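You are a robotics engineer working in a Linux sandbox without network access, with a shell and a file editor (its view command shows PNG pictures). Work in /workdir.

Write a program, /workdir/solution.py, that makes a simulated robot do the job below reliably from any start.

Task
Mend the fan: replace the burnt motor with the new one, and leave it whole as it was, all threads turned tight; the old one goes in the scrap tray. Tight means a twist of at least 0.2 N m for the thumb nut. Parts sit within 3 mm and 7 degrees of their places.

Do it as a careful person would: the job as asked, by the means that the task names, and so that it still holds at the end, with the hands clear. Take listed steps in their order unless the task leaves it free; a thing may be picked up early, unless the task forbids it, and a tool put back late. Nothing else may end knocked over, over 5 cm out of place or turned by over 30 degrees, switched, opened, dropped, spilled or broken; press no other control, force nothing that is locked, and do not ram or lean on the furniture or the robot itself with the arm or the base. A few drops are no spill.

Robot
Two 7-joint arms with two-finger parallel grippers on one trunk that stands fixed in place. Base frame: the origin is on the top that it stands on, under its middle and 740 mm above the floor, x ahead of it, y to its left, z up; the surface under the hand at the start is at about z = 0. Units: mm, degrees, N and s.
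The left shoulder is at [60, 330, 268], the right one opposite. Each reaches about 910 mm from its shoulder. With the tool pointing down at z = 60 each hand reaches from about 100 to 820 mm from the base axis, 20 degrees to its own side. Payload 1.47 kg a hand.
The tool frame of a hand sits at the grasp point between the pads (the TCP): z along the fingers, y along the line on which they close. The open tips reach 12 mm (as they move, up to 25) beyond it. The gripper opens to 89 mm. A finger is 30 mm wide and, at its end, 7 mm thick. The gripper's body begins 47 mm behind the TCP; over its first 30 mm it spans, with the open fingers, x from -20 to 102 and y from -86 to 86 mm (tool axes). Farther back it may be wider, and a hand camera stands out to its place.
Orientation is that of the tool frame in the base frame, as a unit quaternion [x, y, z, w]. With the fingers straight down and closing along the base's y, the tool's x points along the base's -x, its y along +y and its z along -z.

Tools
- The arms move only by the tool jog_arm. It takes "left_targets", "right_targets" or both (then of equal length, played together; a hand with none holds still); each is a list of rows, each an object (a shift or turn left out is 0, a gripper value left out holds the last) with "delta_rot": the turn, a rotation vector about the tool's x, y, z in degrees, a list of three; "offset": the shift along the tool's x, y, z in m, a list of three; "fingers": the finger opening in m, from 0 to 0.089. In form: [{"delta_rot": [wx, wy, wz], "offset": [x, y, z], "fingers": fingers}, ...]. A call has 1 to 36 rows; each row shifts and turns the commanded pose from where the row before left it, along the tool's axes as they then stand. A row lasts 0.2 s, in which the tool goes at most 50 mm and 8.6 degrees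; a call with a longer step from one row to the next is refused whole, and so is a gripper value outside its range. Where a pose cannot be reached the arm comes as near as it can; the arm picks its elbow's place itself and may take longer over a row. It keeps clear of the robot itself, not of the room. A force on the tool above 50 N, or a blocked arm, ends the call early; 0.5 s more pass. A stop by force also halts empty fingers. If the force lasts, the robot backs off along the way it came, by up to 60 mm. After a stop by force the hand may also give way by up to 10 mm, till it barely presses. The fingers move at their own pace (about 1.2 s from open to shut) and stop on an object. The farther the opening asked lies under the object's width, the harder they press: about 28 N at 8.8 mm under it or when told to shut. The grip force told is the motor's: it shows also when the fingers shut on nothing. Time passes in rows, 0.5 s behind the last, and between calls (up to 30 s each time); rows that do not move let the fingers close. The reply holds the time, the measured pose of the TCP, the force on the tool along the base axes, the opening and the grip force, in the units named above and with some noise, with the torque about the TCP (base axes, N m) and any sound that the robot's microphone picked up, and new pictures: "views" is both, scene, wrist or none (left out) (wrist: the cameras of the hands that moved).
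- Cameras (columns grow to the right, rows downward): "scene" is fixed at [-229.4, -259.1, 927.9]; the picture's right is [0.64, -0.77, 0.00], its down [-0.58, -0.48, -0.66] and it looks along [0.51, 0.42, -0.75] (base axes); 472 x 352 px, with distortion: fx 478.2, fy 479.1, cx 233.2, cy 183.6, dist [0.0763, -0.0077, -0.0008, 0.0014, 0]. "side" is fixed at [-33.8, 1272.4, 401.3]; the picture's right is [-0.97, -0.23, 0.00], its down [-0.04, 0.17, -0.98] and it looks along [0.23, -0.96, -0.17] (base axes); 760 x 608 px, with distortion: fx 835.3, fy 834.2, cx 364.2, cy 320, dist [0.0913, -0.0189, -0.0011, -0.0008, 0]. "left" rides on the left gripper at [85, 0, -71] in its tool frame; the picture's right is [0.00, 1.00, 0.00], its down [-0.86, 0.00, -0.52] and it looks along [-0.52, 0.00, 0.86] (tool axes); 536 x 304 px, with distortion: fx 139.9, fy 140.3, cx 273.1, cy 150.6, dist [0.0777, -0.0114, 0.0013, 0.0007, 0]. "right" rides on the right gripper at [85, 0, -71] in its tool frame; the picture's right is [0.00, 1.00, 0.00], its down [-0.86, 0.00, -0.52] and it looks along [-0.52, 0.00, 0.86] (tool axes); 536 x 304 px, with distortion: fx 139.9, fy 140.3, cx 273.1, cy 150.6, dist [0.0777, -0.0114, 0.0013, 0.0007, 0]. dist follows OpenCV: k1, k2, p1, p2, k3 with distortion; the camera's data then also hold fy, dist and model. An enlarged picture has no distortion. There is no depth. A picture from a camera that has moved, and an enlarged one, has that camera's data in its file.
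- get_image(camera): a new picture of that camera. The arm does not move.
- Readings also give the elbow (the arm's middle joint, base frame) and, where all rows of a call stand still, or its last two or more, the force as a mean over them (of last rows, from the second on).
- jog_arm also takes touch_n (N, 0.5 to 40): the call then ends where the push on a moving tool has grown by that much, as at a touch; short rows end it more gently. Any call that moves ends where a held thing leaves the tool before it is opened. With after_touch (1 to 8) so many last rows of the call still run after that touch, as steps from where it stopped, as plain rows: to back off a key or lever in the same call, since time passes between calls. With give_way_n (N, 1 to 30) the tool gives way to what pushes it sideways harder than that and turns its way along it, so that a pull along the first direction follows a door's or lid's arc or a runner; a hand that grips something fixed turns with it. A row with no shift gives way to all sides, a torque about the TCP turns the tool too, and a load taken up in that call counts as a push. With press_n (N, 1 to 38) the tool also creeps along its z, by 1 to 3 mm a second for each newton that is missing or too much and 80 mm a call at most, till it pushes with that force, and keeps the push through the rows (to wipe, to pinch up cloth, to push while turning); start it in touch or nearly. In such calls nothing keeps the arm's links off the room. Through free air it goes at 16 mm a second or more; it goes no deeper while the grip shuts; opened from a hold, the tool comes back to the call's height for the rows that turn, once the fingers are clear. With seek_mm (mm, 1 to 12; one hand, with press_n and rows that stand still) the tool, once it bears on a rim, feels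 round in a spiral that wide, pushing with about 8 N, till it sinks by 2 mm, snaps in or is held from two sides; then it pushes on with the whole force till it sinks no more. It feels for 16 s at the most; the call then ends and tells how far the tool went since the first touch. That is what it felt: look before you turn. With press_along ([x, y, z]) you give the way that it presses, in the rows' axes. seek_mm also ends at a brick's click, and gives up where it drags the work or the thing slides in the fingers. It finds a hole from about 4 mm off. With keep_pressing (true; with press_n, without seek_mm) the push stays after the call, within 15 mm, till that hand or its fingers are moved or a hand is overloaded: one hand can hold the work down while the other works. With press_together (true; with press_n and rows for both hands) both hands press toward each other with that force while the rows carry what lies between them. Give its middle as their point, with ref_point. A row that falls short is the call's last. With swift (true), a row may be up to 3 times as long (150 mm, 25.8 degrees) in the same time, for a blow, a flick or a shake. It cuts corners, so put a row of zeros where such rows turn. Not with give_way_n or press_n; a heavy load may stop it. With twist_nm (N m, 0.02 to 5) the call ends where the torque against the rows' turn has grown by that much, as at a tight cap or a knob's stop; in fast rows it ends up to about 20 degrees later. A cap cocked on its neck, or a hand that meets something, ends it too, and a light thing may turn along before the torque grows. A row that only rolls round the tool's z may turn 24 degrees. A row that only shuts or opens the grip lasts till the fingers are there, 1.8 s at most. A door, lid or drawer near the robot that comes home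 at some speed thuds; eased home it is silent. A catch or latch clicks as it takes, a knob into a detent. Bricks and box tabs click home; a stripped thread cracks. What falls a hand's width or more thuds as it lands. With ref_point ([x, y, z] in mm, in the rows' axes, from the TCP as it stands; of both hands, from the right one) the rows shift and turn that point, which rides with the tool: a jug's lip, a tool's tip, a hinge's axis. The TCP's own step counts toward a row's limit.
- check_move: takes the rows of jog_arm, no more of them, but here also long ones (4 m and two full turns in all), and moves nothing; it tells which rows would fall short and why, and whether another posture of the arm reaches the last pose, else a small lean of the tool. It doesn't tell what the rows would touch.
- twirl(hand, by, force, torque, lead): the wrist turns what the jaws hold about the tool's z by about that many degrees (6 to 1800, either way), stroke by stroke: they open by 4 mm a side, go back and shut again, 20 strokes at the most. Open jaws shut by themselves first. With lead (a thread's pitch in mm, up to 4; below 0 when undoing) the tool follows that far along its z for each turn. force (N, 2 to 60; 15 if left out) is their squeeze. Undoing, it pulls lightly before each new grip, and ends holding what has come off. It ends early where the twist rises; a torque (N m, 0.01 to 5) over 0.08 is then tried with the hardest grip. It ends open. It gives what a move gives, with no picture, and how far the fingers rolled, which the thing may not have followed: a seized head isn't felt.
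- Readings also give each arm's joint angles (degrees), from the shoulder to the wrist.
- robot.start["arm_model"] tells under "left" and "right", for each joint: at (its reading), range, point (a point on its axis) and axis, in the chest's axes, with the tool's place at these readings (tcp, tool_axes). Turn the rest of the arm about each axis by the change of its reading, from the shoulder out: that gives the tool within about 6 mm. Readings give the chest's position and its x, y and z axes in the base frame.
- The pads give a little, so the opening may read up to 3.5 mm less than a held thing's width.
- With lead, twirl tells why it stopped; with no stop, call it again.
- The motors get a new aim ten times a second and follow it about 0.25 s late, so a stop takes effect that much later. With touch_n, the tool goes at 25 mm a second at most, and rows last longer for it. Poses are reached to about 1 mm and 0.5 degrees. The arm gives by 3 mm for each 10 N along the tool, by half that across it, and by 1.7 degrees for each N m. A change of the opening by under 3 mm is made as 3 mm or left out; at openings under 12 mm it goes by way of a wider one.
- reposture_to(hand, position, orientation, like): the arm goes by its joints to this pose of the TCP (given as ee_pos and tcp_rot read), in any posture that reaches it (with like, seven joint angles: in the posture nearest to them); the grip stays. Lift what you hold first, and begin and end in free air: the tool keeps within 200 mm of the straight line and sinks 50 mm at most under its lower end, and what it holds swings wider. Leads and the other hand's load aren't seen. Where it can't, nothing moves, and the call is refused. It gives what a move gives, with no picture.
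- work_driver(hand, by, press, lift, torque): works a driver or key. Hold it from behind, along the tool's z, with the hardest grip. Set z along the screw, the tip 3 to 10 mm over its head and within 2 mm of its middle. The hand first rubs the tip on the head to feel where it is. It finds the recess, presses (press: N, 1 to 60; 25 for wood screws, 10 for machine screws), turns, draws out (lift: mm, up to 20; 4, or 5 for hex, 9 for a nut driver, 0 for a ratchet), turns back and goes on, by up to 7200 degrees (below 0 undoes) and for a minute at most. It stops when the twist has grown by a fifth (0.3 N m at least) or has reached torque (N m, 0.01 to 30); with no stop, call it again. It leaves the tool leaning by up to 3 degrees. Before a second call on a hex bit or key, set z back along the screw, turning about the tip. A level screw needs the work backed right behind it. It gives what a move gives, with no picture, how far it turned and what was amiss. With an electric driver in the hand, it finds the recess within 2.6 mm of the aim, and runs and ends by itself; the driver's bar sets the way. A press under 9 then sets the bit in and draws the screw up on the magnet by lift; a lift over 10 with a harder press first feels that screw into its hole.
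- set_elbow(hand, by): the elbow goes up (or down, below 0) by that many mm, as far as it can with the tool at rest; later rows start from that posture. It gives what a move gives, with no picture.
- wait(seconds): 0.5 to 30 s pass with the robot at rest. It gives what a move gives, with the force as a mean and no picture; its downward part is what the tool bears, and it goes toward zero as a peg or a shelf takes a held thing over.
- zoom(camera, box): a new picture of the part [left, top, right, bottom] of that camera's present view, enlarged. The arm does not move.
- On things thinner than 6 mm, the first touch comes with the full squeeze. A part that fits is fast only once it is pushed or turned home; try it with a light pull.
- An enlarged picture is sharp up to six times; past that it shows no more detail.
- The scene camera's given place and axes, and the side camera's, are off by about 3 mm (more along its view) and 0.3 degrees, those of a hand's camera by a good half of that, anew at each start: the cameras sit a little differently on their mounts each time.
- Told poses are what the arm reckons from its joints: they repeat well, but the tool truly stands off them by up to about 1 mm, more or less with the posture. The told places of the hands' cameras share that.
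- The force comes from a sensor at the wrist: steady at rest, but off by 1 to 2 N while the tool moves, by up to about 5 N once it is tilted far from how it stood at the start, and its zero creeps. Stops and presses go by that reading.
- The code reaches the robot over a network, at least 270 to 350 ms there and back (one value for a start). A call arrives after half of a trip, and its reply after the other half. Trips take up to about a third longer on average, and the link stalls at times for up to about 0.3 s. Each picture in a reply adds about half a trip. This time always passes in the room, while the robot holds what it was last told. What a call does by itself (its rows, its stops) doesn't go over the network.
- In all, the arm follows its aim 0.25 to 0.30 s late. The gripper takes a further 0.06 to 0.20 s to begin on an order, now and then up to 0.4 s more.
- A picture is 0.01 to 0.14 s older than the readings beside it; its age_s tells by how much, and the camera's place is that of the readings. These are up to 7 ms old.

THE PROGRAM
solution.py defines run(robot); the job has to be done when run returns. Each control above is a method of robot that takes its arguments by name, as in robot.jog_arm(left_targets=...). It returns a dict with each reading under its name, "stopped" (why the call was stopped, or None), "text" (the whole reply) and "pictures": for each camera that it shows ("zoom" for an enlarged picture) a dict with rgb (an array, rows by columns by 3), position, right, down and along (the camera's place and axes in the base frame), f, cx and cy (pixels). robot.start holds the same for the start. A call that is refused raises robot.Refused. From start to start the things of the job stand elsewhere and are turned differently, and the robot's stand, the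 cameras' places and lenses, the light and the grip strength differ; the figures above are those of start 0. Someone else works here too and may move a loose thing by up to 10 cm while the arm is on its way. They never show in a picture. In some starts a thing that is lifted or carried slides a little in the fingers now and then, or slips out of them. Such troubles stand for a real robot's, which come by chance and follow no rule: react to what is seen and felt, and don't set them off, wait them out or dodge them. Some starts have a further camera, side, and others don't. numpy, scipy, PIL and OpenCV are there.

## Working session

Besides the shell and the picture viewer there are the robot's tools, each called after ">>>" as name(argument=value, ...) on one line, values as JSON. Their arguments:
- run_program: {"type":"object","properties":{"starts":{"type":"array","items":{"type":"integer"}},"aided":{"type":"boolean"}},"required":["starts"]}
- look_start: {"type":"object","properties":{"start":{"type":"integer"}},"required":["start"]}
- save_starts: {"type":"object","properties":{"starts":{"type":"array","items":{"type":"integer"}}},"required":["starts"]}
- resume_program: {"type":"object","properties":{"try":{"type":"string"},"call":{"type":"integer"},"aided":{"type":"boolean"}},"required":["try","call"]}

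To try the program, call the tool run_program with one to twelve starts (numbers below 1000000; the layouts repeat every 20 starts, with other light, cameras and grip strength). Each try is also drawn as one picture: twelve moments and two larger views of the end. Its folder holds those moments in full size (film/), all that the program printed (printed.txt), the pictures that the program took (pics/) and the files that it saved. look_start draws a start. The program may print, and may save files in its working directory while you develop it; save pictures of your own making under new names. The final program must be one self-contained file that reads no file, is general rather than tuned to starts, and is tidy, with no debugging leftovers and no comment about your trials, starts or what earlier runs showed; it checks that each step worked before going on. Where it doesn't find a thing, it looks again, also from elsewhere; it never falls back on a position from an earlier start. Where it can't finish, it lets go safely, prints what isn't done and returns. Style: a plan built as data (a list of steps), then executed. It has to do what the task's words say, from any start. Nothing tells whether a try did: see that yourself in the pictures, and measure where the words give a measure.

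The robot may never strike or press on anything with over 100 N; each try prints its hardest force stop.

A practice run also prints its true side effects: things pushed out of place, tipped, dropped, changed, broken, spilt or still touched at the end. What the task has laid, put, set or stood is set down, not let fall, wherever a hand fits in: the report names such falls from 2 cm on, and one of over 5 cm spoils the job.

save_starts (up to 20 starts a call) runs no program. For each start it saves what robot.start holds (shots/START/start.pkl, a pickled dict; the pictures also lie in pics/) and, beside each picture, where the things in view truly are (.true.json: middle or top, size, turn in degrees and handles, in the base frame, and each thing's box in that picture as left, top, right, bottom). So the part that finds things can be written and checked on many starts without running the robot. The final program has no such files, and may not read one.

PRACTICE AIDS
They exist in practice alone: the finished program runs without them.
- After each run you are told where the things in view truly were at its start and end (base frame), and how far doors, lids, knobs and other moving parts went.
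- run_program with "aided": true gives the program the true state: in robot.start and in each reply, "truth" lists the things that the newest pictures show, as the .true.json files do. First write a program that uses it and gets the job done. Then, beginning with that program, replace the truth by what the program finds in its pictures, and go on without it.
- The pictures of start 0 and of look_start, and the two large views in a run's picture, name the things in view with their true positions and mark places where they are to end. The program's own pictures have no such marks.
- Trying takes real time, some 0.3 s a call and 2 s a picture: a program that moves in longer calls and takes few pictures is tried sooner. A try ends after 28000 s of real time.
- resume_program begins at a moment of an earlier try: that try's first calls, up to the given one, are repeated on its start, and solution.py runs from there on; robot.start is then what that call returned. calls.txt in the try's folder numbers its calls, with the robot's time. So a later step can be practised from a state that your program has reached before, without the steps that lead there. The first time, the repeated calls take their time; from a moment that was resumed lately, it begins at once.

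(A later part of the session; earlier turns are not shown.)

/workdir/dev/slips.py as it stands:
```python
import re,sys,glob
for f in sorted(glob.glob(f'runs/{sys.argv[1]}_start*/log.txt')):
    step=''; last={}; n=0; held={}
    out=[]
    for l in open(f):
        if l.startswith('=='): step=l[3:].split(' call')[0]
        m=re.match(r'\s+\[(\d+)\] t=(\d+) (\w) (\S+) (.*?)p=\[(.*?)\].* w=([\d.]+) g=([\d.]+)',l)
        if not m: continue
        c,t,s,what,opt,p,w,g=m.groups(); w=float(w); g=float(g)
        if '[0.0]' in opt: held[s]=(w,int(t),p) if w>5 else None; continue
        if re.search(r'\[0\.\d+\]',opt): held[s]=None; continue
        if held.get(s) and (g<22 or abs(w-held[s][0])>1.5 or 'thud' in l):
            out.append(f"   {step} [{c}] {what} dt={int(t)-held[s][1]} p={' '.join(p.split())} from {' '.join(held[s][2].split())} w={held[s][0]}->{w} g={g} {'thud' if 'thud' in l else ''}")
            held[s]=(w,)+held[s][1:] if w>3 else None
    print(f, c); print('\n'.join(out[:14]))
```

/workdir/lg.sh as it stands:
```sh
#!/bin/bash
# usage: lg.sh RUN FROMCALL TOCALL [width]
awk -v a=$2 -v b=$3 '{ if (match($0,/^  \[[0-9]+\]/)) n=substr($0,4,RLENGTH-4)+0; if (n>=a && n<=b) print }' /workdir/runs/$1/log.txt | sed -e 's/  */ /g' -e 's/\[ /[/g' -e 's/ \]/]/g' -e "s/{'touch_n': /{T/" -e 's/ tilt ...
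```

>>> run_program(starts=[1,2,9,10,11,18,13,24,26,28,32,35], aided=true)

```text
start 1: the program ran to its end; ended at 4677 s after 1109 calls; force stops 0; side effects: none; picture: runs/036_start1/film.png
truly, at the start (base frame, mm): new motor middle [194.0, 308.0, 41.0], turned -5.0 degrees; motor bridge middle [180.0, 160.0, 46.0], turned -90.0 degrees; fan wheel middle [181.0, 159.0, 86.0], turned -90.0 degrees; thumb nut middle [180.0, 214.0, 60.0], turned -90.0 degrees; thumb nut middle [180.0, 106.0, 60.0], turned -90.0 degrees; fan guard middle [180.0, 160.0, 112.0], turned -90.0 degrees; burnt motor middle [194.0, 160.0, 47.0], turned -90.0 degrees; scrap top [240.0, -200.0, 4.0], turned -90.0 degrees; leaflet middle [427.0, 118.0, 133.0], turned -102.0 degrees
truly, at the end (base frame, mm): new motor middle [296.0, 353.0, 37.0], turned 90.0 degrees; grommet middle [173.0, -37.0, 7.0], turned 0.0 degrees; motor bridge middle [551.0, -164.0, 6.0], turned -90.0 degrees; fan wheel middle [406.0, -184.0, 16.0], turned -40.0 degrees; thumb nut middle [236.0, 5.0, 9.0], turned -145.0 degrees; thumb nut middle [173.0, 26.0, 9.0], turned 116.0 degrees; fan guard middle [353.0, 496.0, 14.0], turned 56.0 degrees; burnt motor middle [254.0, -200.0, 45.0], turned -90.0 degrees; scrap top [240.0, -200.0, 4.0], turned -90.0 degrees
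Beginning a step again: the new motor slipped out of the fingers
Beginning a step again: the new motor is not to be found
Beginning a step again: the new motor is not to be found
Beginning a step again: the new motor is not to be found
Beginning a step again: the new motor is not to be found
Beginning a step again: the new motor is not to be found
Beginning a step again: the new motor is not to be found
Giving up: the new motor is not to be found
Not done: put in new motor; put in grommet; put in bridge; screw on first nut; screw on second nut; put in wheel; snap on guard; clear hands

start 2: the program ran to its end; ended at 2783 s after 906 calls; force stops 0; side effects: none; picture: runs/036_start2/film.png
truly, at the start (base frame, mm): new motor middle [26.0, 137.0, 41.0], turned 157.0 degrees; motor bridge middle [180.0, 10.0, 46.0], turned -90.0 degrees; fan wheel middle [181.0, 9.0, 86.0], turned -90.0 degrees; thumb nut middle [180.0, 64.0, 60.0], turned -90.0 degrees; fan guard middle [180.0, 10.0, 112.0], turned -90.0 degrees; burnt motor middle [194.0, 10.0, 47.0], turned -90.0 degrees; scrap top [240.0, -350.0, 4.0], turned -90.0 degrees; leaflet middle [394.0, 52.0, 133.0], turned -92.0 degrees; scrap tray middle [240.0, -350.0, 18.0], turned -90.0 degrees; fan frame middle [180.0, 10.0, 53.0], turned -90.0 degrees
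truly, at the end (base frame, mm): new motor middle [26.0, 137.0, 41.0], turned 157.0 degrees; grommet middle [179.0, 11.0, 45.0], turned -90.0 degrees; motor bridge middle [179.0, 11.0, 46.0], turned -90.0 degrees; fan wheel middle [154.0, 185.0, 16.0], turned 18.0 degrees; thumb nut middle [180.0, 65.0, 60.0], turned -90.0 degrees; thumb nut middle [313.0, -507.0, 12.0], turned 121.0 degrees; fan guard middle [426.0, -278.0, 14.0], turned -90.0 degrees; burnt motor middle [193.0, 11.0, 47.0], turned -90.0 degrees; scrap top [240.0, -350.0, 4.0], turned -90.0 degrees
Beginning a step again: the first nut slipped out of the fingers
Beginning a step again: no hand can get at the first nut
Beginning a step again: no hand can get at the first nut
Beginning a step again: no hand can get at the first nut
Beginning a step again: the first nut is not to be found
Beginning a step again: the first nut is not to be found
Beginning a step again: the first nut is not to be found
Giving up: the first nut is not to be found
Not done: unscrew first nut; unscrew second nut; take off bridge; take off grommet; scrap burnt motor; put in new motor; put in grommet; put in bridge; screw on first nut; screw on second nut; put in wheel; snap on guard; clear hands

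start 9: the program ran to its end; ended at 1780 s after 823 calls; force stops 0; side effects: none; picture: runs/036_start9/film.png
truly, at the start (base frame, mm): new motor middle [323.0, 91.0, 41.0], turned -40.0 degrees; grommet middle [180.0, 60.0, 45.0], turned -90.0 degrees; motor bridge middle [180.0, 60.0, 46.0], turned -90.0 degrees; fan wheel middle [181.0, 59.0, 86.0], turned -90.0 degrees; thumb nut middle [180.0, 114.0, 60.0], turned -90.0 degrees; thumb nut middle [180.0, 6.0, 60.0], turned -90.0 degrees; fan guard middle [180.0, 60.0, 112.0], turned -90.0 degrees; burnt motor middle [194.0, 60.0, 47.0], turned -90.0 degrees; scrap top [240.0, -300.0, 4.0], turned -90.0 degrees; leaflet middle [518.0, 110.0, 133.0], turned -89.0 degrees; scrap tray middle [240.0, -300.0, 18.0], turned -90.0 degrees; fan frame middle [180.0, 60.0, 53.0], turned -90.0 degrees
truly, at the end (base frame, mm): new motor middle [177.0, 19.0, 47.0], turned -152.0 degrees; grommet middle [170.0, 31.0, 45.0], turned -154.0 degrees; motor bridge middle [171.0, 31.0, 55.0], turned -152.0 degrees; fan wheel middle [214.0, -120.0, 16.0], turned -161.0 degrees; thumb nut middle [319.0, -78.0, 9.0], turned -171.0 degrees; thumb nut middle [340.0, 28.0, 9.0], turned 10.0 degrees; fan guard middle [341.0, 407.0, 14.0], turned 45.0 degrees; burnt motor middle [253.0, -301.0, 45.0], turned -90.0 degrees; scrap top [240.0, -300.0, 4.0], turned -90.0 degrees
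Beginning a step again: the second nut slipped out of the fingers
Beginning a step again: the bridge slipped out of the fingers
Beginning a step again: the fingers missed the first nut
Beginning a step again: the frame is not where it was
Beginning a step again: the fingers missed the first nut
Beginning a step again: the frame is not where it was
Beginning a step again: the first nut does not go into its place
Beginning a step again: the first nut does not go into its place
Beginning a step again: the first nut does not go into its place
Giving up: the first nut does not go into its place
Not done: screw on first nut; screw on second nut; put in wheel; snap on guard; clear hands

start 10: the program ran to its end; ended at 4416 s after 1430 calls; force stops 0; side effects: ef nut1 on the floor; picture: runs/036_start10/film.png
truly, at the start (base frame, mm): new motor middle [251.0, 367.0, 41.0], turned 78.0 degrees; grommet middle [180.0, 60.0, 45.0], turned -90.0 degrees; motor bridge middle [180.0, 60.0, 46.0], turned -90.0 degrees; fan wheel middle [181.0, 59.0, 86.0], turned -90.0 degrees; thumb nut middle [180.0, 114.0, 60.0], turned -90.0 degrees; thumb nut middle [180.0, 6.0, 60.0], turned -90.0 degrees; fan guard middle [180.0, 60.0, 112.0], turned -90.0 degrees; burnt motor middle [194.0, 60.0, 47.0], turned -90.0 degrees; scrap top [240.0, -300.0, 4.0], turned -90.0 degrees; leaflet middle [459.0, 63.0, 133.0], turned -84.0 degrees; fan frame middle [180.0, 60.0, 53.0], turned -90.0 degrees; scrap tray middle [240.0, -300.0, 18.0], turned -90.0 degrees
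truly, at the end (base frame, mm): new motor middle [193.0, 62.0, 47.0], turned -88.0 degrees; grommet middle [179.0, 62.0, 45.0], turned -88.0 degrees; motor bridge middle [179.0, 62.0, 46.0], turned -89.0 degrees; fan wheel middle [193.0, -129.0, 16.0], turned -162.0 degrees; thumb nut middle [300.0, -83.0, 9.0], turned 124.0 degrees; thumb nut middle [-468.0, 538.0, -731.0], turned 64.0 degrees; fan guard middle [403.0, 401.0, 14.0], turned -90.0 degrees; burnt motor middle [254.0, -302.0, 45.0], turned -90.0 degrees; scrap top [240.0, -300.0, 4.0], turned -90.0 degrees
Beginning a step again: the burnt motor slipped out of the fingers
Beginning a step again: the first nut slipped out of the fingers
Beginning a step again: the first nut is not to be found
Beginning a step again: the first nut is not to be found
Beginning a step again: the first nut is not to be found
Beginning a step again: the first nut is not to be found
Beginning a step again: the first nut is not to be found
Beginning a step again: the first nut is not to be found
Giving up: the first nut is not to be found
Not done: screw on first nut; screw on second nut; put in wheel; snap on guard; clear hands

start 11: the program ran to its end; ended at 2082 s after 935 calls; force stops 0; side effects: none; picture: runs/036_start11/film.png
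truly, at the start (base frame, mm): new motor middle [184.0, 297.0, 41.0], turned 63.0 degrees; motor bridge middle [180.0, 60.0, 46.0], turned -90.0 degrees; fan wheel middle [181.0, 59.0, 86.0], turned -90.0 degrees; thumb nut middle [180.0, 114.0, 60.0], turned -90.0 degrees; thumb nut middle [180.0, 6.0, 60.0], turned -90.0 degrees; fan guard middle [180.0, 60.0, 112.0], turned -90.0 degrees; burnt motor middle [194.0, 60.0, 47.0], turned -90.0 degrees; scrap top [240.0, -300.0, 4.0], turned -90.0 degrees; leaflet middle [425.0, 45.0, 133.0], turned -81.0 degrees; fan frame middle [180.0, 60.0, 53.0], turned -90.0 degrees; scrap tray middle [240.0, -300.0, 18.0], turned -90.0 degrees
truly, at the end (base frame, mm): new motor middle [189.0, 62.0, 47.0], turned -91.0 degrees; grommet middle [175.0, 62.0, 45.0], turned -90.0 degrees; motor bridge middle [175.0, 61.0, 46.0], turned -90.0 degrees; fan wheel middle [176.0, 61.0, 86.0], turned -91.0 degrees; thumb nut middle [175.0, 116.0, 60.0], turned -173.0 degrees; thumb nut middle [175.0, 8.0, 60.0], turned -64.0 degrees; fan guard middle [175.0, 62.0, 112.0], turned -90.0 degrees; burnt motor middle [254.0, -300.0, 45.0], turned -90.0 degrees; scrap top [240.0, -300.0, 4.0], turned -90.0 degrees
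Beginning a step again: the first nut slipped out of the fingers
Beginning a step again: the second nut slipped out of the fingers
Beginning a step again: the bridge slipped out of the fingers
Beginning a step again: the new motor slipped out of the fingers
Beginning a step again: the first nut slipped out of the fingers
The fan is mended.

start 18: the program ran to its end; ended at 1550 s after 719 calls; force stops 0; side effects: none; picture: runs/036_start18/film.png
truly, at the start (base frame, mm): new motor middle [59.0, 213.0, 41.0], turned -141.0 degrees; grommet middle [180.0, 10.0, 45.0], turned -90.0 degrees; motor bridge middle [180.0, 10.0, 46.0], turned -90.0 degrees; fan wheel middle [181.0, 9.0, 86.0], turned -90.0 degrees; thumb nut middle [180.0, 64.0, 60.0], turned -90.0 degrees; thumb nut middle [180.0, -44.0, 60.0], turned -90.0 degrees; fan guard middle [180.0, 10.0, 112.0], turned -90.0 degrees; burnt motor middle [194.0, 10.0, 47.0], turned -90.0 degrees; scrap top [240.0, -350.0, 4.0], turned -90.0 degrees; leaflet middle [493.0, -66.0, 133.0], turned -83.0 degrees; scrap tray middle [240.0, -350.0, 18.0], turned -90.0 degrees; fan frame middle [180.0, 10.0, 53.0], turned -90.0 degrees
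truly, at the end (base frame, mm): new motor middle [194.0, 3.0, 47.0], turned -90.0 degrees; grommet middle [180.0, 3.0, 45.0], turned -106.0 degrees; motor bridge middle [181.0, 2.0, 46.0], turned -90.0 degrees; fan wheel middle [181.0, 1.0, 86.0], turned -91.0 degrees; thumb nut middle [180.0, 57.0, 60.0], turned 129.0 degrees; thumb nut middle [181.0, -51.0, 60.0], turned 59.0 degrees; fan guard middle [180.0, 3.0, 112.0], turned -90.0 degrees; burnt motor middle [253.0, -352.0, 45.0], turned -90.0 degrees; scrap top [240.0, -350.0, 4.0], turned -90.0 degrees
Beginning a step again: the wheel slipped out of the fingers
Beginning a step again: the new motor is not where it was
The fan is mended.

start 13: the program ran to its end; ended at 4562 s after 1051 calls; force stops 0; side effects: none; picture: runs/036_start13/film.png
truly, at the start (base frame, mm): new motor middle [212.0, 359.0, 41.0], turned 145.0 degrees; grommet middle [180.0, 60.0, 45.0], turned -90.0 degrees; motor bridge middle [180.0, 60.0, 46.0], turned -90.0 degrees; fan wheel middle [181.0, 59.0, 86.0], turned -90.0 degrees; thumb nut middle [180.0, 114.0, 60.0], turned -90.0 degrees; thumb nut middle [180.0, 6.0, 60.0], turned -90.0 degrees; fan guard middle [180.0, 60.0, 112.0], turned -90.0 degrees; burnt motor middle [194.0, 60.0, 47.0], turned -90.0 degrees; scrap top [240.0, -300.0, 4.0], turned -90.0 degrees; leaflet middle [471.0, 82.0, 133.0], turned -98.0 degrees; fan frame middle [180.0, 60.0, 53.0], turned -90.0 degrees; scrap tray middle [240.0, -300.0, 18.0], turned -90.0 degrees
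truly, at the end (base frame, mm): new motor middle [279.0, 327.0, 16.0], turned -24.0 degrees; grommet middle [319.0, 125.0, 7.0], turned -45.0 degrees; motor bridge middle [171.0, 209.0, 6.0], turned 0.0 degrees; fan wheel middle [214.0, -130.0, 16.0], turned -162.0 degrees; thumb nut middle [299.0, -64.0, 9.0], turned 124.0 degrees; thumb nut middle [320.0, 59.0, 9.0], turned 19.0 degrees; fan guard middle [363.0, 418.0, 14.0], turned 48.0 degrees; burnt motor middle [254.0, -300.0, 45.0], turned -90.0 degrees; scrap top [240.0, -300.0, 4.0], turned -90.0 degrees
Beginning a step again: the new motor slipped out of the fingers
Beginning a step again: the new motor is not to be found
Beginning a step again: the new motor is not to be found
Beginning a step again: the new motor is not to be found
Beginning a step again: the new motor is not to be found
Beginning a step again: the new motor is not to be found
Beginning a step again: the new motor is not to be found
Giving up: the new motor is not to be found
Not done: put in new motor; put in grommet; put in bridge; screw on first nut; screw on second nut; put in wheel; snap on guard; clear hands

start 24: the program ran to its end; ended at 1454 s after 676 calls; force stops 0; side effects: none; picture: runs/036_start24/film.png
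truly, at the start (base frame, mm): new motor middle [351.0, 236.0, 41.0], turned 178.0 degrees; grommet middle [180.0, 110.0, 45.0], turned -90.0 degrees; motor bridge middle [180.0, 110.0, 46.0], turned -90.0 degrees; fan wheel middle [181.0, 109.0, 86.0], turned -90.0 degrees; thumb nut middle [180.0, 164.0, 60.0], turned -90.0 degrees; thumb nut middle [180.0, 56.0, 60.0], turned -90.0 degrees; fan guard middle [180.0, 110.0, 112.0], turned -90.0 degrees; burnt motor middle [194.0, 110.0, 47.0], turned -90.0 degrees; scrap top [240.0, -250.0, 4.0], turned -90.0 degrees; leaflet middle [511.0, 83.0, 133.0], turned -89.0 degrees; fan frame middle [180.0, 110.0, 53.0], turned -90.0 degrees; scrap tray middle [240.0, -250.0, 18.0], turned -90.0 degrees
truly, at the end (base frame, mm): new motor middle [193.0, 115.0, 47.0], turned -91.0 degrees; grommet middle [179.0, 114.0, 45.0], turned -91.0 degrees; motor bridge middle [179.0, 114.0, 46.0], turned -91.0 degrees; fan wheel middle [180.0, 114.0, 86.0], turned -91.0 degrees; thumb nut middle [180.0, 169.0, 60.0], turned 57.0 degrees; thumb nut middle [178.0, 61.0, 60.0], turned 57.0 degrees; fan guard middle [179.0, 115.0, 112.0], turned -91.0 degrees; burnt motor middle [254.0, -249.0, 45.0], turned -90.0 degrees; scrap top [240.0, -250.0, 4.0], turned -90.0 degrees
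The fan is mended.

start 26: the program ran to its end; ended at 1449 s after 709 calls; force stops 0; side effects: none; picture: runs/036_start26/film.png
truly, at the start (base frame, mm): new motor middle [176.0, 150.0, 41.0], turned -78.0 degrees; grommet middle [180.0, -40.0, 45.0], turned -90.0 degrees; motor bridge middle [180.0, -40.0, 46.0], turned -90.0 degrees; fan wheel middle [181.0, -41.0, 86.0], turned -90.0 degrees; thumb nut middle [180.0, 14.0, 60.0], turned -90.0 degrees; thumb nut middle [180.0, -94.0, 60.0], turned -90.0 degrees; fan guard middle [180.0, -40.0, 112.0], turned -90.0 degrees; burnt motor middle [193.0, -40.0, 47.0], turned -90.0 degrees; scrap top [240.0, -400.0, 4.0], turned -90.0 degrees; leaflet middle [510.0, -62.0, 133.0], turned -86.0 degrees; scrap tray middle [240.0, -400.0, 18.0], turned -90.0 degrees; fan frame middle [180.0, -40.0, 53.0], turned -90.0 degrees
truly, at the end (base frame, mm): new motor middle [192.0, -42.0, 47.0], turned -90.0 degrees; grommet middle [179.0, -42.0, 45.0], turned -90.0 degrees; motor bridge middle [179.0, -41.0, 46.0], turned -90.0 degrees; fan wheel middle [180.0, -43.0, 86.0], turned -94.0 degrees; thumb nut middle [179.0, 12.0, 60.0], turned 131.0 degrees; thumb nut middle [179.0, -96.0, 60.0], turned 60.0 degrees; fan guard middle [179.0, -42.0, 112.0], turned -90.0 degrees; burnt motor middle [253.0, -400.0, 45.0], turned -90.0 degrees; scrap top [240.0, -400.0, 4.0], turned -90.0 degrees
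Beginning a step again: the bridge slipped out of the fingers
The fan is mended.

start 28: the program ran to its end; ended at 156 s after 77 calls; force stops 0; side effects: ef guard is still touched; picture: runs/036_start28/film.png
truly, at the start (base frame, mm): new motor middle [228.0, 210.0, 41.0], turned -152.0 degrees; grommet middle [180.0, 10.0, 45.0], turned -90.0 degrees; motor bridge middle [180.0, 10.0, 46.0], turned -90.0 degrees; fan wheel middle [181.0, 9.0, 86.0], turned -90.0 degrees; thumb nut middle [180.0, 64.0, 60.0], turned -90.0 degrees; thumb nut middle [180.0, -44.0, 60.0], turned -90.0 degrees; fan guard middle [180.0, 10.0, 112.0], turned -90.0 degrees; burnt motor middle [194.0, 10.0, 47.0], turned -90.0 degrees; scrap top [240.0, -350.0, 4.0], turned -90.0 degrees; leaflet middle [462.0, 13.0, 133.0], turned -72.0 degrees; scrap tray middle [240.0, -350.0, 18.0], turned -90.0 degrees; fan frame middle [180.0, 10.0, 53.0], turned -90.0 degrees
truly, at the end (base frame, mm): new motor middle [228.0, 210.0, 41.0], turned -152.0 degrees; grommet middle [180.0, 10.0, 45.0], turned -90.0 degrees; motor bridge middle [180.0, 10.0, 46.0], turned -90.0 degrees; fan wheel middle [181.0, 9.0, 86.0], turned -90.0 degrees; thumb nut middle [180.0, 64.0, 60.0], turned -90.0 degrees; thumb nut middle [180.0, -44.0, 60.0], turned -90.0 degrees; fan guard middle [531.0, 366.0, 366.0], turned 144.0 degrees; burnt motor middle [193.0, 10.0, 47.0], turned -90.0 degrees; scrap top [240.0, -350.0, 4.0], turned -90.0 degrees
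Beginning a step again: the guard cannot be brought to its place
Beginning a step again: the guard cannot be brought to its place
Beginning a step again: the guard cannot be brought to its place
Beginning a step again: the guard cannot be brought to its place
Beginning a step again: the guard cannot be brought to its place
Beginning a step again: the guard cannot be brought to its place
Beginning a step again: the guard cannot be brought to its place
Giving up: the guard cannot be brought to its place
While drawing back: the guard cannot be brought to its place
Not done: take off guard; note yaw wheel; take off wheel; note layout burnt motor, bridge, first nut, second nut; unscrew first nut; unscrew second nut; take off bridge; take off grommet; scrap burnt motor; put in new motor; put in grommet; put in bridge; screw on first nut; screw on second nut; put in wheel; snap on guard; clear hands

start 32: the program ran to its end; ended at 1525 s after 698 calls; force stops 0; side effects: none; picture: runs/036_start32/film.png
truly, at the start (base frame, mm): new motor middle [311.0, 303.0, 41.0], turned 70.0 degrees; motor bridge middle [180.0, 60.0, 46.0], turned -90.0 degrees; fan wheel middle [181.0, 59.0, 86.0], turned -90.0 degrees; thumb nut middle [180.0, 114.0, 60.0], turned -90.0 degrees; thumb nut middle [180.0, 6.0, 60.0], turned -90.0 degrees; fan guard middle [180.0, 60.0, 112.0], turned -90.0 degrees; burnt motor middle [194.0, 60.0, 47.0], turned -90.0 degrees; scrap top [240.0, -300.0, 4.0], turned -90.0 degrees; leaflet middle [472.0, 20.0, 133.0], turned -97.0 degrees; fan frame middle [180.0, 60.0, 53.0], turned -90.0 degrees
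truly, at the end (base frame, mm): new motor middle [192.0, 65.0, 47.0], turned -88.0 degrees; grommet middle [178.0, 64.0, 45.0], turned -87.0 degrees; motor bridge middle [177.0, 65.0, 46.0], turned -89.0 degrees; fan wheel middle [179.0, 64.0, 86.0], turned -89.0 degrees; thumb nut middle [177.0, 119.0, 60.0], turned 69.0 degrees; thumb nut middle [179.0, 11.0, 60.0], turned -119.0 degrees; fan guard middle [178.0, 65.0, 112.0], turned -89.0 degrees; burnt motor middle [253.0, -301.0, 45.0], turned -90.0 degrees; scrap top [240.0, -300.0, 4.0], turned -90.0 degrees
The fan is mended.

start 35: the program ran to its end; ended at 1590 s after 748 calls; force stops 0; side effects: none; picture: runs/036_start35/film.png
truly, at the start (base frame, mm): new motor middle [245.0, 206.0, 41.0], turned -64.0 degrees; motor bridge middle [180.0, 60.0, 46.0], turned -90.0 degrees; fan wheel middle [181.0, 59.0, 86.0], turned -90.0 degrees; thumb nut middle [180.0, 114.0, 60.0], turned -90.0 degrees; thumb nut middle [180.0, 6.0, 60.0], turned -90.0 degrees; fan guard middle [180.0, 60.0, 112.0], turned -90.0 degrees; burnt motor middle [194.0, 60.0, 47.0], turned -90.0 degrees; scrap top [240.0, -300.0, 4.0], turned -90.0 degrees; leaflet middle [473.0, -67.0, 133.0], turned -101.0 degrees; fan frame middle [180.0, 60.0, 53.0], turned -90.0 degrees; scrap tray middle [240.0, -300.0, 18.0], turned -90.0 degrees
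truly, at the end (base frame, mm): new motor middle [193.0, 62.0, 47.0], turned -90.0 degrees; motor bridge middle [179.0, 62.0, 46.0], turned -90.0 degrees; fan wheel middle [180.0, 61.0, 86.0], turned -85.0 degrees; thumb nut middle [180.0, 116.0, 60.0], turned 75.0 degrees; thumb nut middle [179.0, 8.0, 60.0], turned 116.0 degrees; fan guard middle [180.0, 62.0, 112.0], turned -90.0 degrees; burnt motor middle [253.0, -300.0, 45.0], turned -90.0 degrees; scrap top [240.0, -300.0, 4.0], turned -90.0 degrees
Beginning a step again: the fingers missed the second nut
The fan is mended.
```

```bash
cd /workdir && ./lg.sh 036_start28 28 80 200 | sed -e 's/F=\[[^]]*\] T=[^ ]* //' -e "s/('orientation', [^)]*)//" | cut -c1-190 | grep -v "jog_[0-9] " | head -50
```

```text
 [28] t=50 r repo p=[180.1 10.3 230.1] y180 l0.0 w=88.8 g=0.1 j=[70 -21 0 138 0 64 -110] 
 fit confirm #29 frame s=0.81 like=0.70 [176.5 9. 0.] y0.1 d=[-5.6 -0.9 0.] [0. 0. 0.1] ERR [-3.5 -1. 0.] 0.1
 fit calibrate #27 frame s=0.68 like=0.62 [182.1 9.7 0.] y0.0 d=[5.6 0.7 0.] [-0. -0. -0.1] ERR [2.1 -0.3 0.] 0.0
 fit calibrate #30 frame s=0.68 like=0.71 [176.5 9.4 0.] y0.0 d=[-0. 0.4 0.] [-0. -0. -0.1] ERR [-3.5 -0.6 0.] 0.0
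 mount [0.27, 1.04, 3.5, -0.02, 0.04, 0.02] [179.3 9.6 0.1] y0.1 ERR [-0.7 -0.4 0.1] 0.1
== take_off ['guard'] call 30 real 54 cpu 5
 [31] t=55 r repo p=[196.5 -103.3 198.1] y148 l31.5 w=88.8 g=0.2 j=[8 -27 28 145 32 86 -131] 
 [32] t=58 r repo {'LIKE': [-55, -32, 56, 153, 65, 108, -153]} p=[252.7 -116.2 200.5] y120 l63.2 w=88.8 g=0.1 j=[-50 -29 52 153 64 105 -151] 
 fit confirm #34 frame s=0.92 like=0.39 [179.7 9. 0.1] y0.1 d=[0.4 -0.5 0.] [-0. -0. -0.] ERR [-0.3 -1. 0.1] 0.1
 [36] t=66 r jog_11 {T5} p=[228.9 -75.7 37.9] y120 l63.2 w=0.0 g=22.7 j=[-46 30 61 157 56 43 -158] 
 grip guard cost 5.6 left makeshift False short 0.0 tool [179.7 9. 136.4] y53.5 l180.0
 [43] t=77 l repo {'LIKE': [81, -14, -47, 103, -1, 90, -29]} p=[413.9 115.4 368.7] y-64 l9.7 w=88.8 g=0.0 j=[77 -12 -44 103 0 90 -31] 
 [44] t=80 l repo p=[179.2 9. 379.8] y-180 l0.1 w=88.8 g=0.1 j=[69 -25 1 116 0 89 -110] 
 [45] t=82 l repo p=[179.6 9.3 204.9] y-180 l0.1 w=88.8 g=0.1 j=[68 -23 1 144 1 60 -111] 
 fit confirm #48 frame s=0.90 like=0.41 [180.9 10.1 0.1] y0.0 d=[1.2 1.1 0.] [-0. -0. -0.1] ERR [0.9 0.1 0.1] 0.0
 [53] t=95 l jog_15 p=[180.7 10.5 158.3] y180 l0.1 w=32.0 g=28.1 j=[68 -20 2 149 1 51 -111] heard: pop
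!! Beginning a step again: the guard cannot be brought to its place
!! Beginning a step again: the guard cannot be brought to its place
!! Beginning a step again: the guard cannot be brought to its place
!! Beginning a step again: the guard cannot be brought to its place
!! Beginning a step again: the guard cannot be brought to its place
!! Beginning a step again: the guard cannot be brought to its place
!! Beginning a step again: the guard cannot be brought to its place
!! Giving up: the guard cannot be brought to its place
!! While drawing back: the guard cannot be brought to its place
 [62] t=136 l repo p=[367.8 57.1 366.8] y-65 l26.7 w=32.0 g=27.5 j=[89 -18 -53 108 12 86 -31] 
 [62] REFUSED reposture_to it found no way there; nothing moved [('position', [530.04, 364.06, 391.72]), ('like', [100.0, 0.0, -104.14, 90.0, 0.0, 90.0, 50.0]), ('orientation', [0.89, 0.45, 
 [63] t=138 l repo p=[367.4 57.2 379.7] y-65 l26.7 w=32.0 g=27.7 j=[89 -18 -52 106 13 88 -30] 
 [63] REFUSED reposture_to it found no way there; nothing moved [('position', [530.04, 364.06, 391.72]), ('like', [100.0, 0.0, -104.14, 90.0, 0.0, 90.0, 50.0]), ('orientation', [0.89, 0.45, 
 [64] t=140 l repo p=[367.5 57.2 379.7] y-65 l26.8 w=32.0 g=28.3 j=[89 -18 -52 106 13 88 -30] 
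 [65] t=141 l repo {'LIKE': [96, -10, -74, 99, 2, 90, 10]} p=[469.1 171.4 352.6] y-13 l12.9 w=32.0 g=28.2 j=[91 -7 -72 98 5 90 8] 
 [65] REFUSED reposture_to it found no way there; nothing moved [('position', [530.04, 364.06, 391.72]), ('like', [100.0, 0.0, -104.14, 90.0, 0.0, 90.0, 50.0]), ('orientation', [0.89, 0.45, 
 [66] t=143 l repo {'LIKE': [92, -5, -74, 93, 7, 95, 7]} p=[469.4 170.9 379.6] y-13 l12.9 w=32.0 g=28.2 j=[87 -4 -70 93 8 95 6] 
 [67] t=145 l repo p=[499.4 190.3 362.8] y16 l24.1 w=32.0 g=27.8 j=[101 -9 -89 97 15 88 29] 
 [67] REFUSED reposture_to it found no way there; nothing moved [('position', [530.04, 364.06, 391.72]), ('like', [100.0, 0.0, -104.14, 90.0, 0.0, 90.0, 50.0]), ('orientation', [0.89, 0.45, 
 [68] t=148 r repo p=[323.5 -186.4 336.9] y60 l54.5 w=14.0 g=0.0 j=[-1 -22 -6 132 43 102 -84] 
 [69] t=150 r repo p=[430.1 -326.5 321.5] y8 l37.7 w=14.0 g=0.1 j=[47 -10 -61 110 22 97 -18] 
 [70] t=152 r repo {'LIKE': [100, 0, -119, 90, 0, 90, 50]} p=[504.3 -485.5 392.] y-69 l0.3 w=14.0 g=0.0 j=[92 0 -110 90 0 90 50] 
 [70] REFUSED reposture_to it found no way there; nothing moved [('position', [530.04, 364.06, 391.72]), ('like', [100.0, 0.0, -104.14, 90.0, 0.0, 90.0, 50.0]), ('orientation', [0.89, 0.45, 
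 [71] t=154 l repo {'LIKE': [95, 6, -99, 93, 17, 92, 32]} p=[515. 277.3 377.3] y35 l12.0 w=32.0 g=28.0 j=[91 8 -97 93 19 93 30] 
 [72] t=156 l repo {'LIKE': [100, 0, -104, 90, 0, 90, 50]} p=[529.8 363.8 391.5] y54 l0.1 w=32.0 g=27.9 j=[94 -1 -98 90 -1 90 51] 
!! Not done: take off guard; note yaw wheel; take off wheel; note layout burnt motor, bridge, first nut, second nut; unscrew first nut; unscrew second nut; take off bridge; take off grommet;
```

```bash
cd /workdir && python dev/slips.py 036 | grep -v "w=1[34]\.[0-9]->2[345]\|^$" | cut -c1-150; grep -h "TEST DROP" runs/036_*/log.txt | wc -l
```

```text
runs/036_start1/log.txt 1109
   put_in ['new motor'] [355] jog_5 dt=14 p=199.6 307.7 182.8 from 200.6 307.6 33.3 w=71.3->0.0 g=20.6 thud
runs/036_start10/log.txt 1430
   scrap ['burnt motor'] [324] jog_5 dt=14 p=194.5 60.8 194. from 195. 61. 44.3 w=45.8->0.0 g=22.4 thud
   screw_on ['first nut'] [493] jog_5 dt=15 p=319.6 -20.6 197.8 from 319.3 -20.7 28. w=24.8->0.0 g=22.6 thud
runs/036_start11/log.txt 935
   unscrew ['first nut'] [172] jog_5 dt=9 p=179.8 6.6 115.1 from 179.9 6.5 86.2 w=24.8->0.0 g=22.7 
   unscrew ['second nut'] [318] jog_5 dt=14 p=177.6 115.2 199.6 from 177.5 115.1 85.7 w=23.9->0.0 g=23.0 thud
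   take_off ['bridge'] [385] jog_5 dt=15 p=175.9 62.3 236.9 from 176. 62.5 69.3 w=34.0->0.0 g=22.8 thud
   put_in ['new motor'] [508] repo dt=10 p=190.9 63.5 206.3 from 479. -298.2 38. w=46.0->13.6 g=1.1 thud
   put_in ['new motor'] [509] jog_4 dt=11 p=191.2 63.2 206.1 from 479. -298.2 38. w=13.6->0.0 g=22.6 
   screw_on ['first nut'] [622] repo dt=8 p=222.2 -16.3 205.8 from 297.6 -79.6 27.8 w=23.9->0.0 g=20.3 thud
runs/036_start13/log.txt 1051
   put_in ['new motor'] [350] jog_12 dt=2 p=218.4 353.6 71. from 218.5 353.7 32.7 w=71.2->46.4 g=1.8 
   put_in ['new motor'] [351] jog_4 dt=4 p=218.5 353.8 71.3 from 218.5 353.7 32.7 w=46.4->0.0 g=22.3 
runs/036_start18/log.txt 719
   take_off ['wheel'] [89] jog_5 dt=12 p=179.9 8. 222.8 from 179.6 8.1 114. w=18.0->0.0 g=22.7 
runs/036_start2/log.txt 906
   unscrew ['first nut'] [176] jog_5 dt=13 p=179. -43.3 190. from 178.9 -43.2 86.1 w=24.9->0.0 g=22.4 thud
runs/036_start24/log.txt 676
runs/036_start26/log.txt 709
   put_in ['bridge'] [405] jog_7 dt=5 p=279. -179.4 169.2 from 279.2 -178.7 29.5 w=33.9->0.0 g=7.2 
runs/036_start28/log.txt 72
runs/036_start32/log.txt 698
runs/036_start35/log.txt 748
runs/036_start9/log.txt 823
   unscrew ['second nut'] [257] jog_5 dt=11 p=179.8 119.4 140. from 180.6 119.5 86.1 w=23.9->0.0 g=22.2 
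   put_in ['bridge'] [438] jog_5 dt=14 p=173.1 217.6 189.4 from 172.9 217.4 29.7 w=34.1->0.0 g=21.5 thud
10
```

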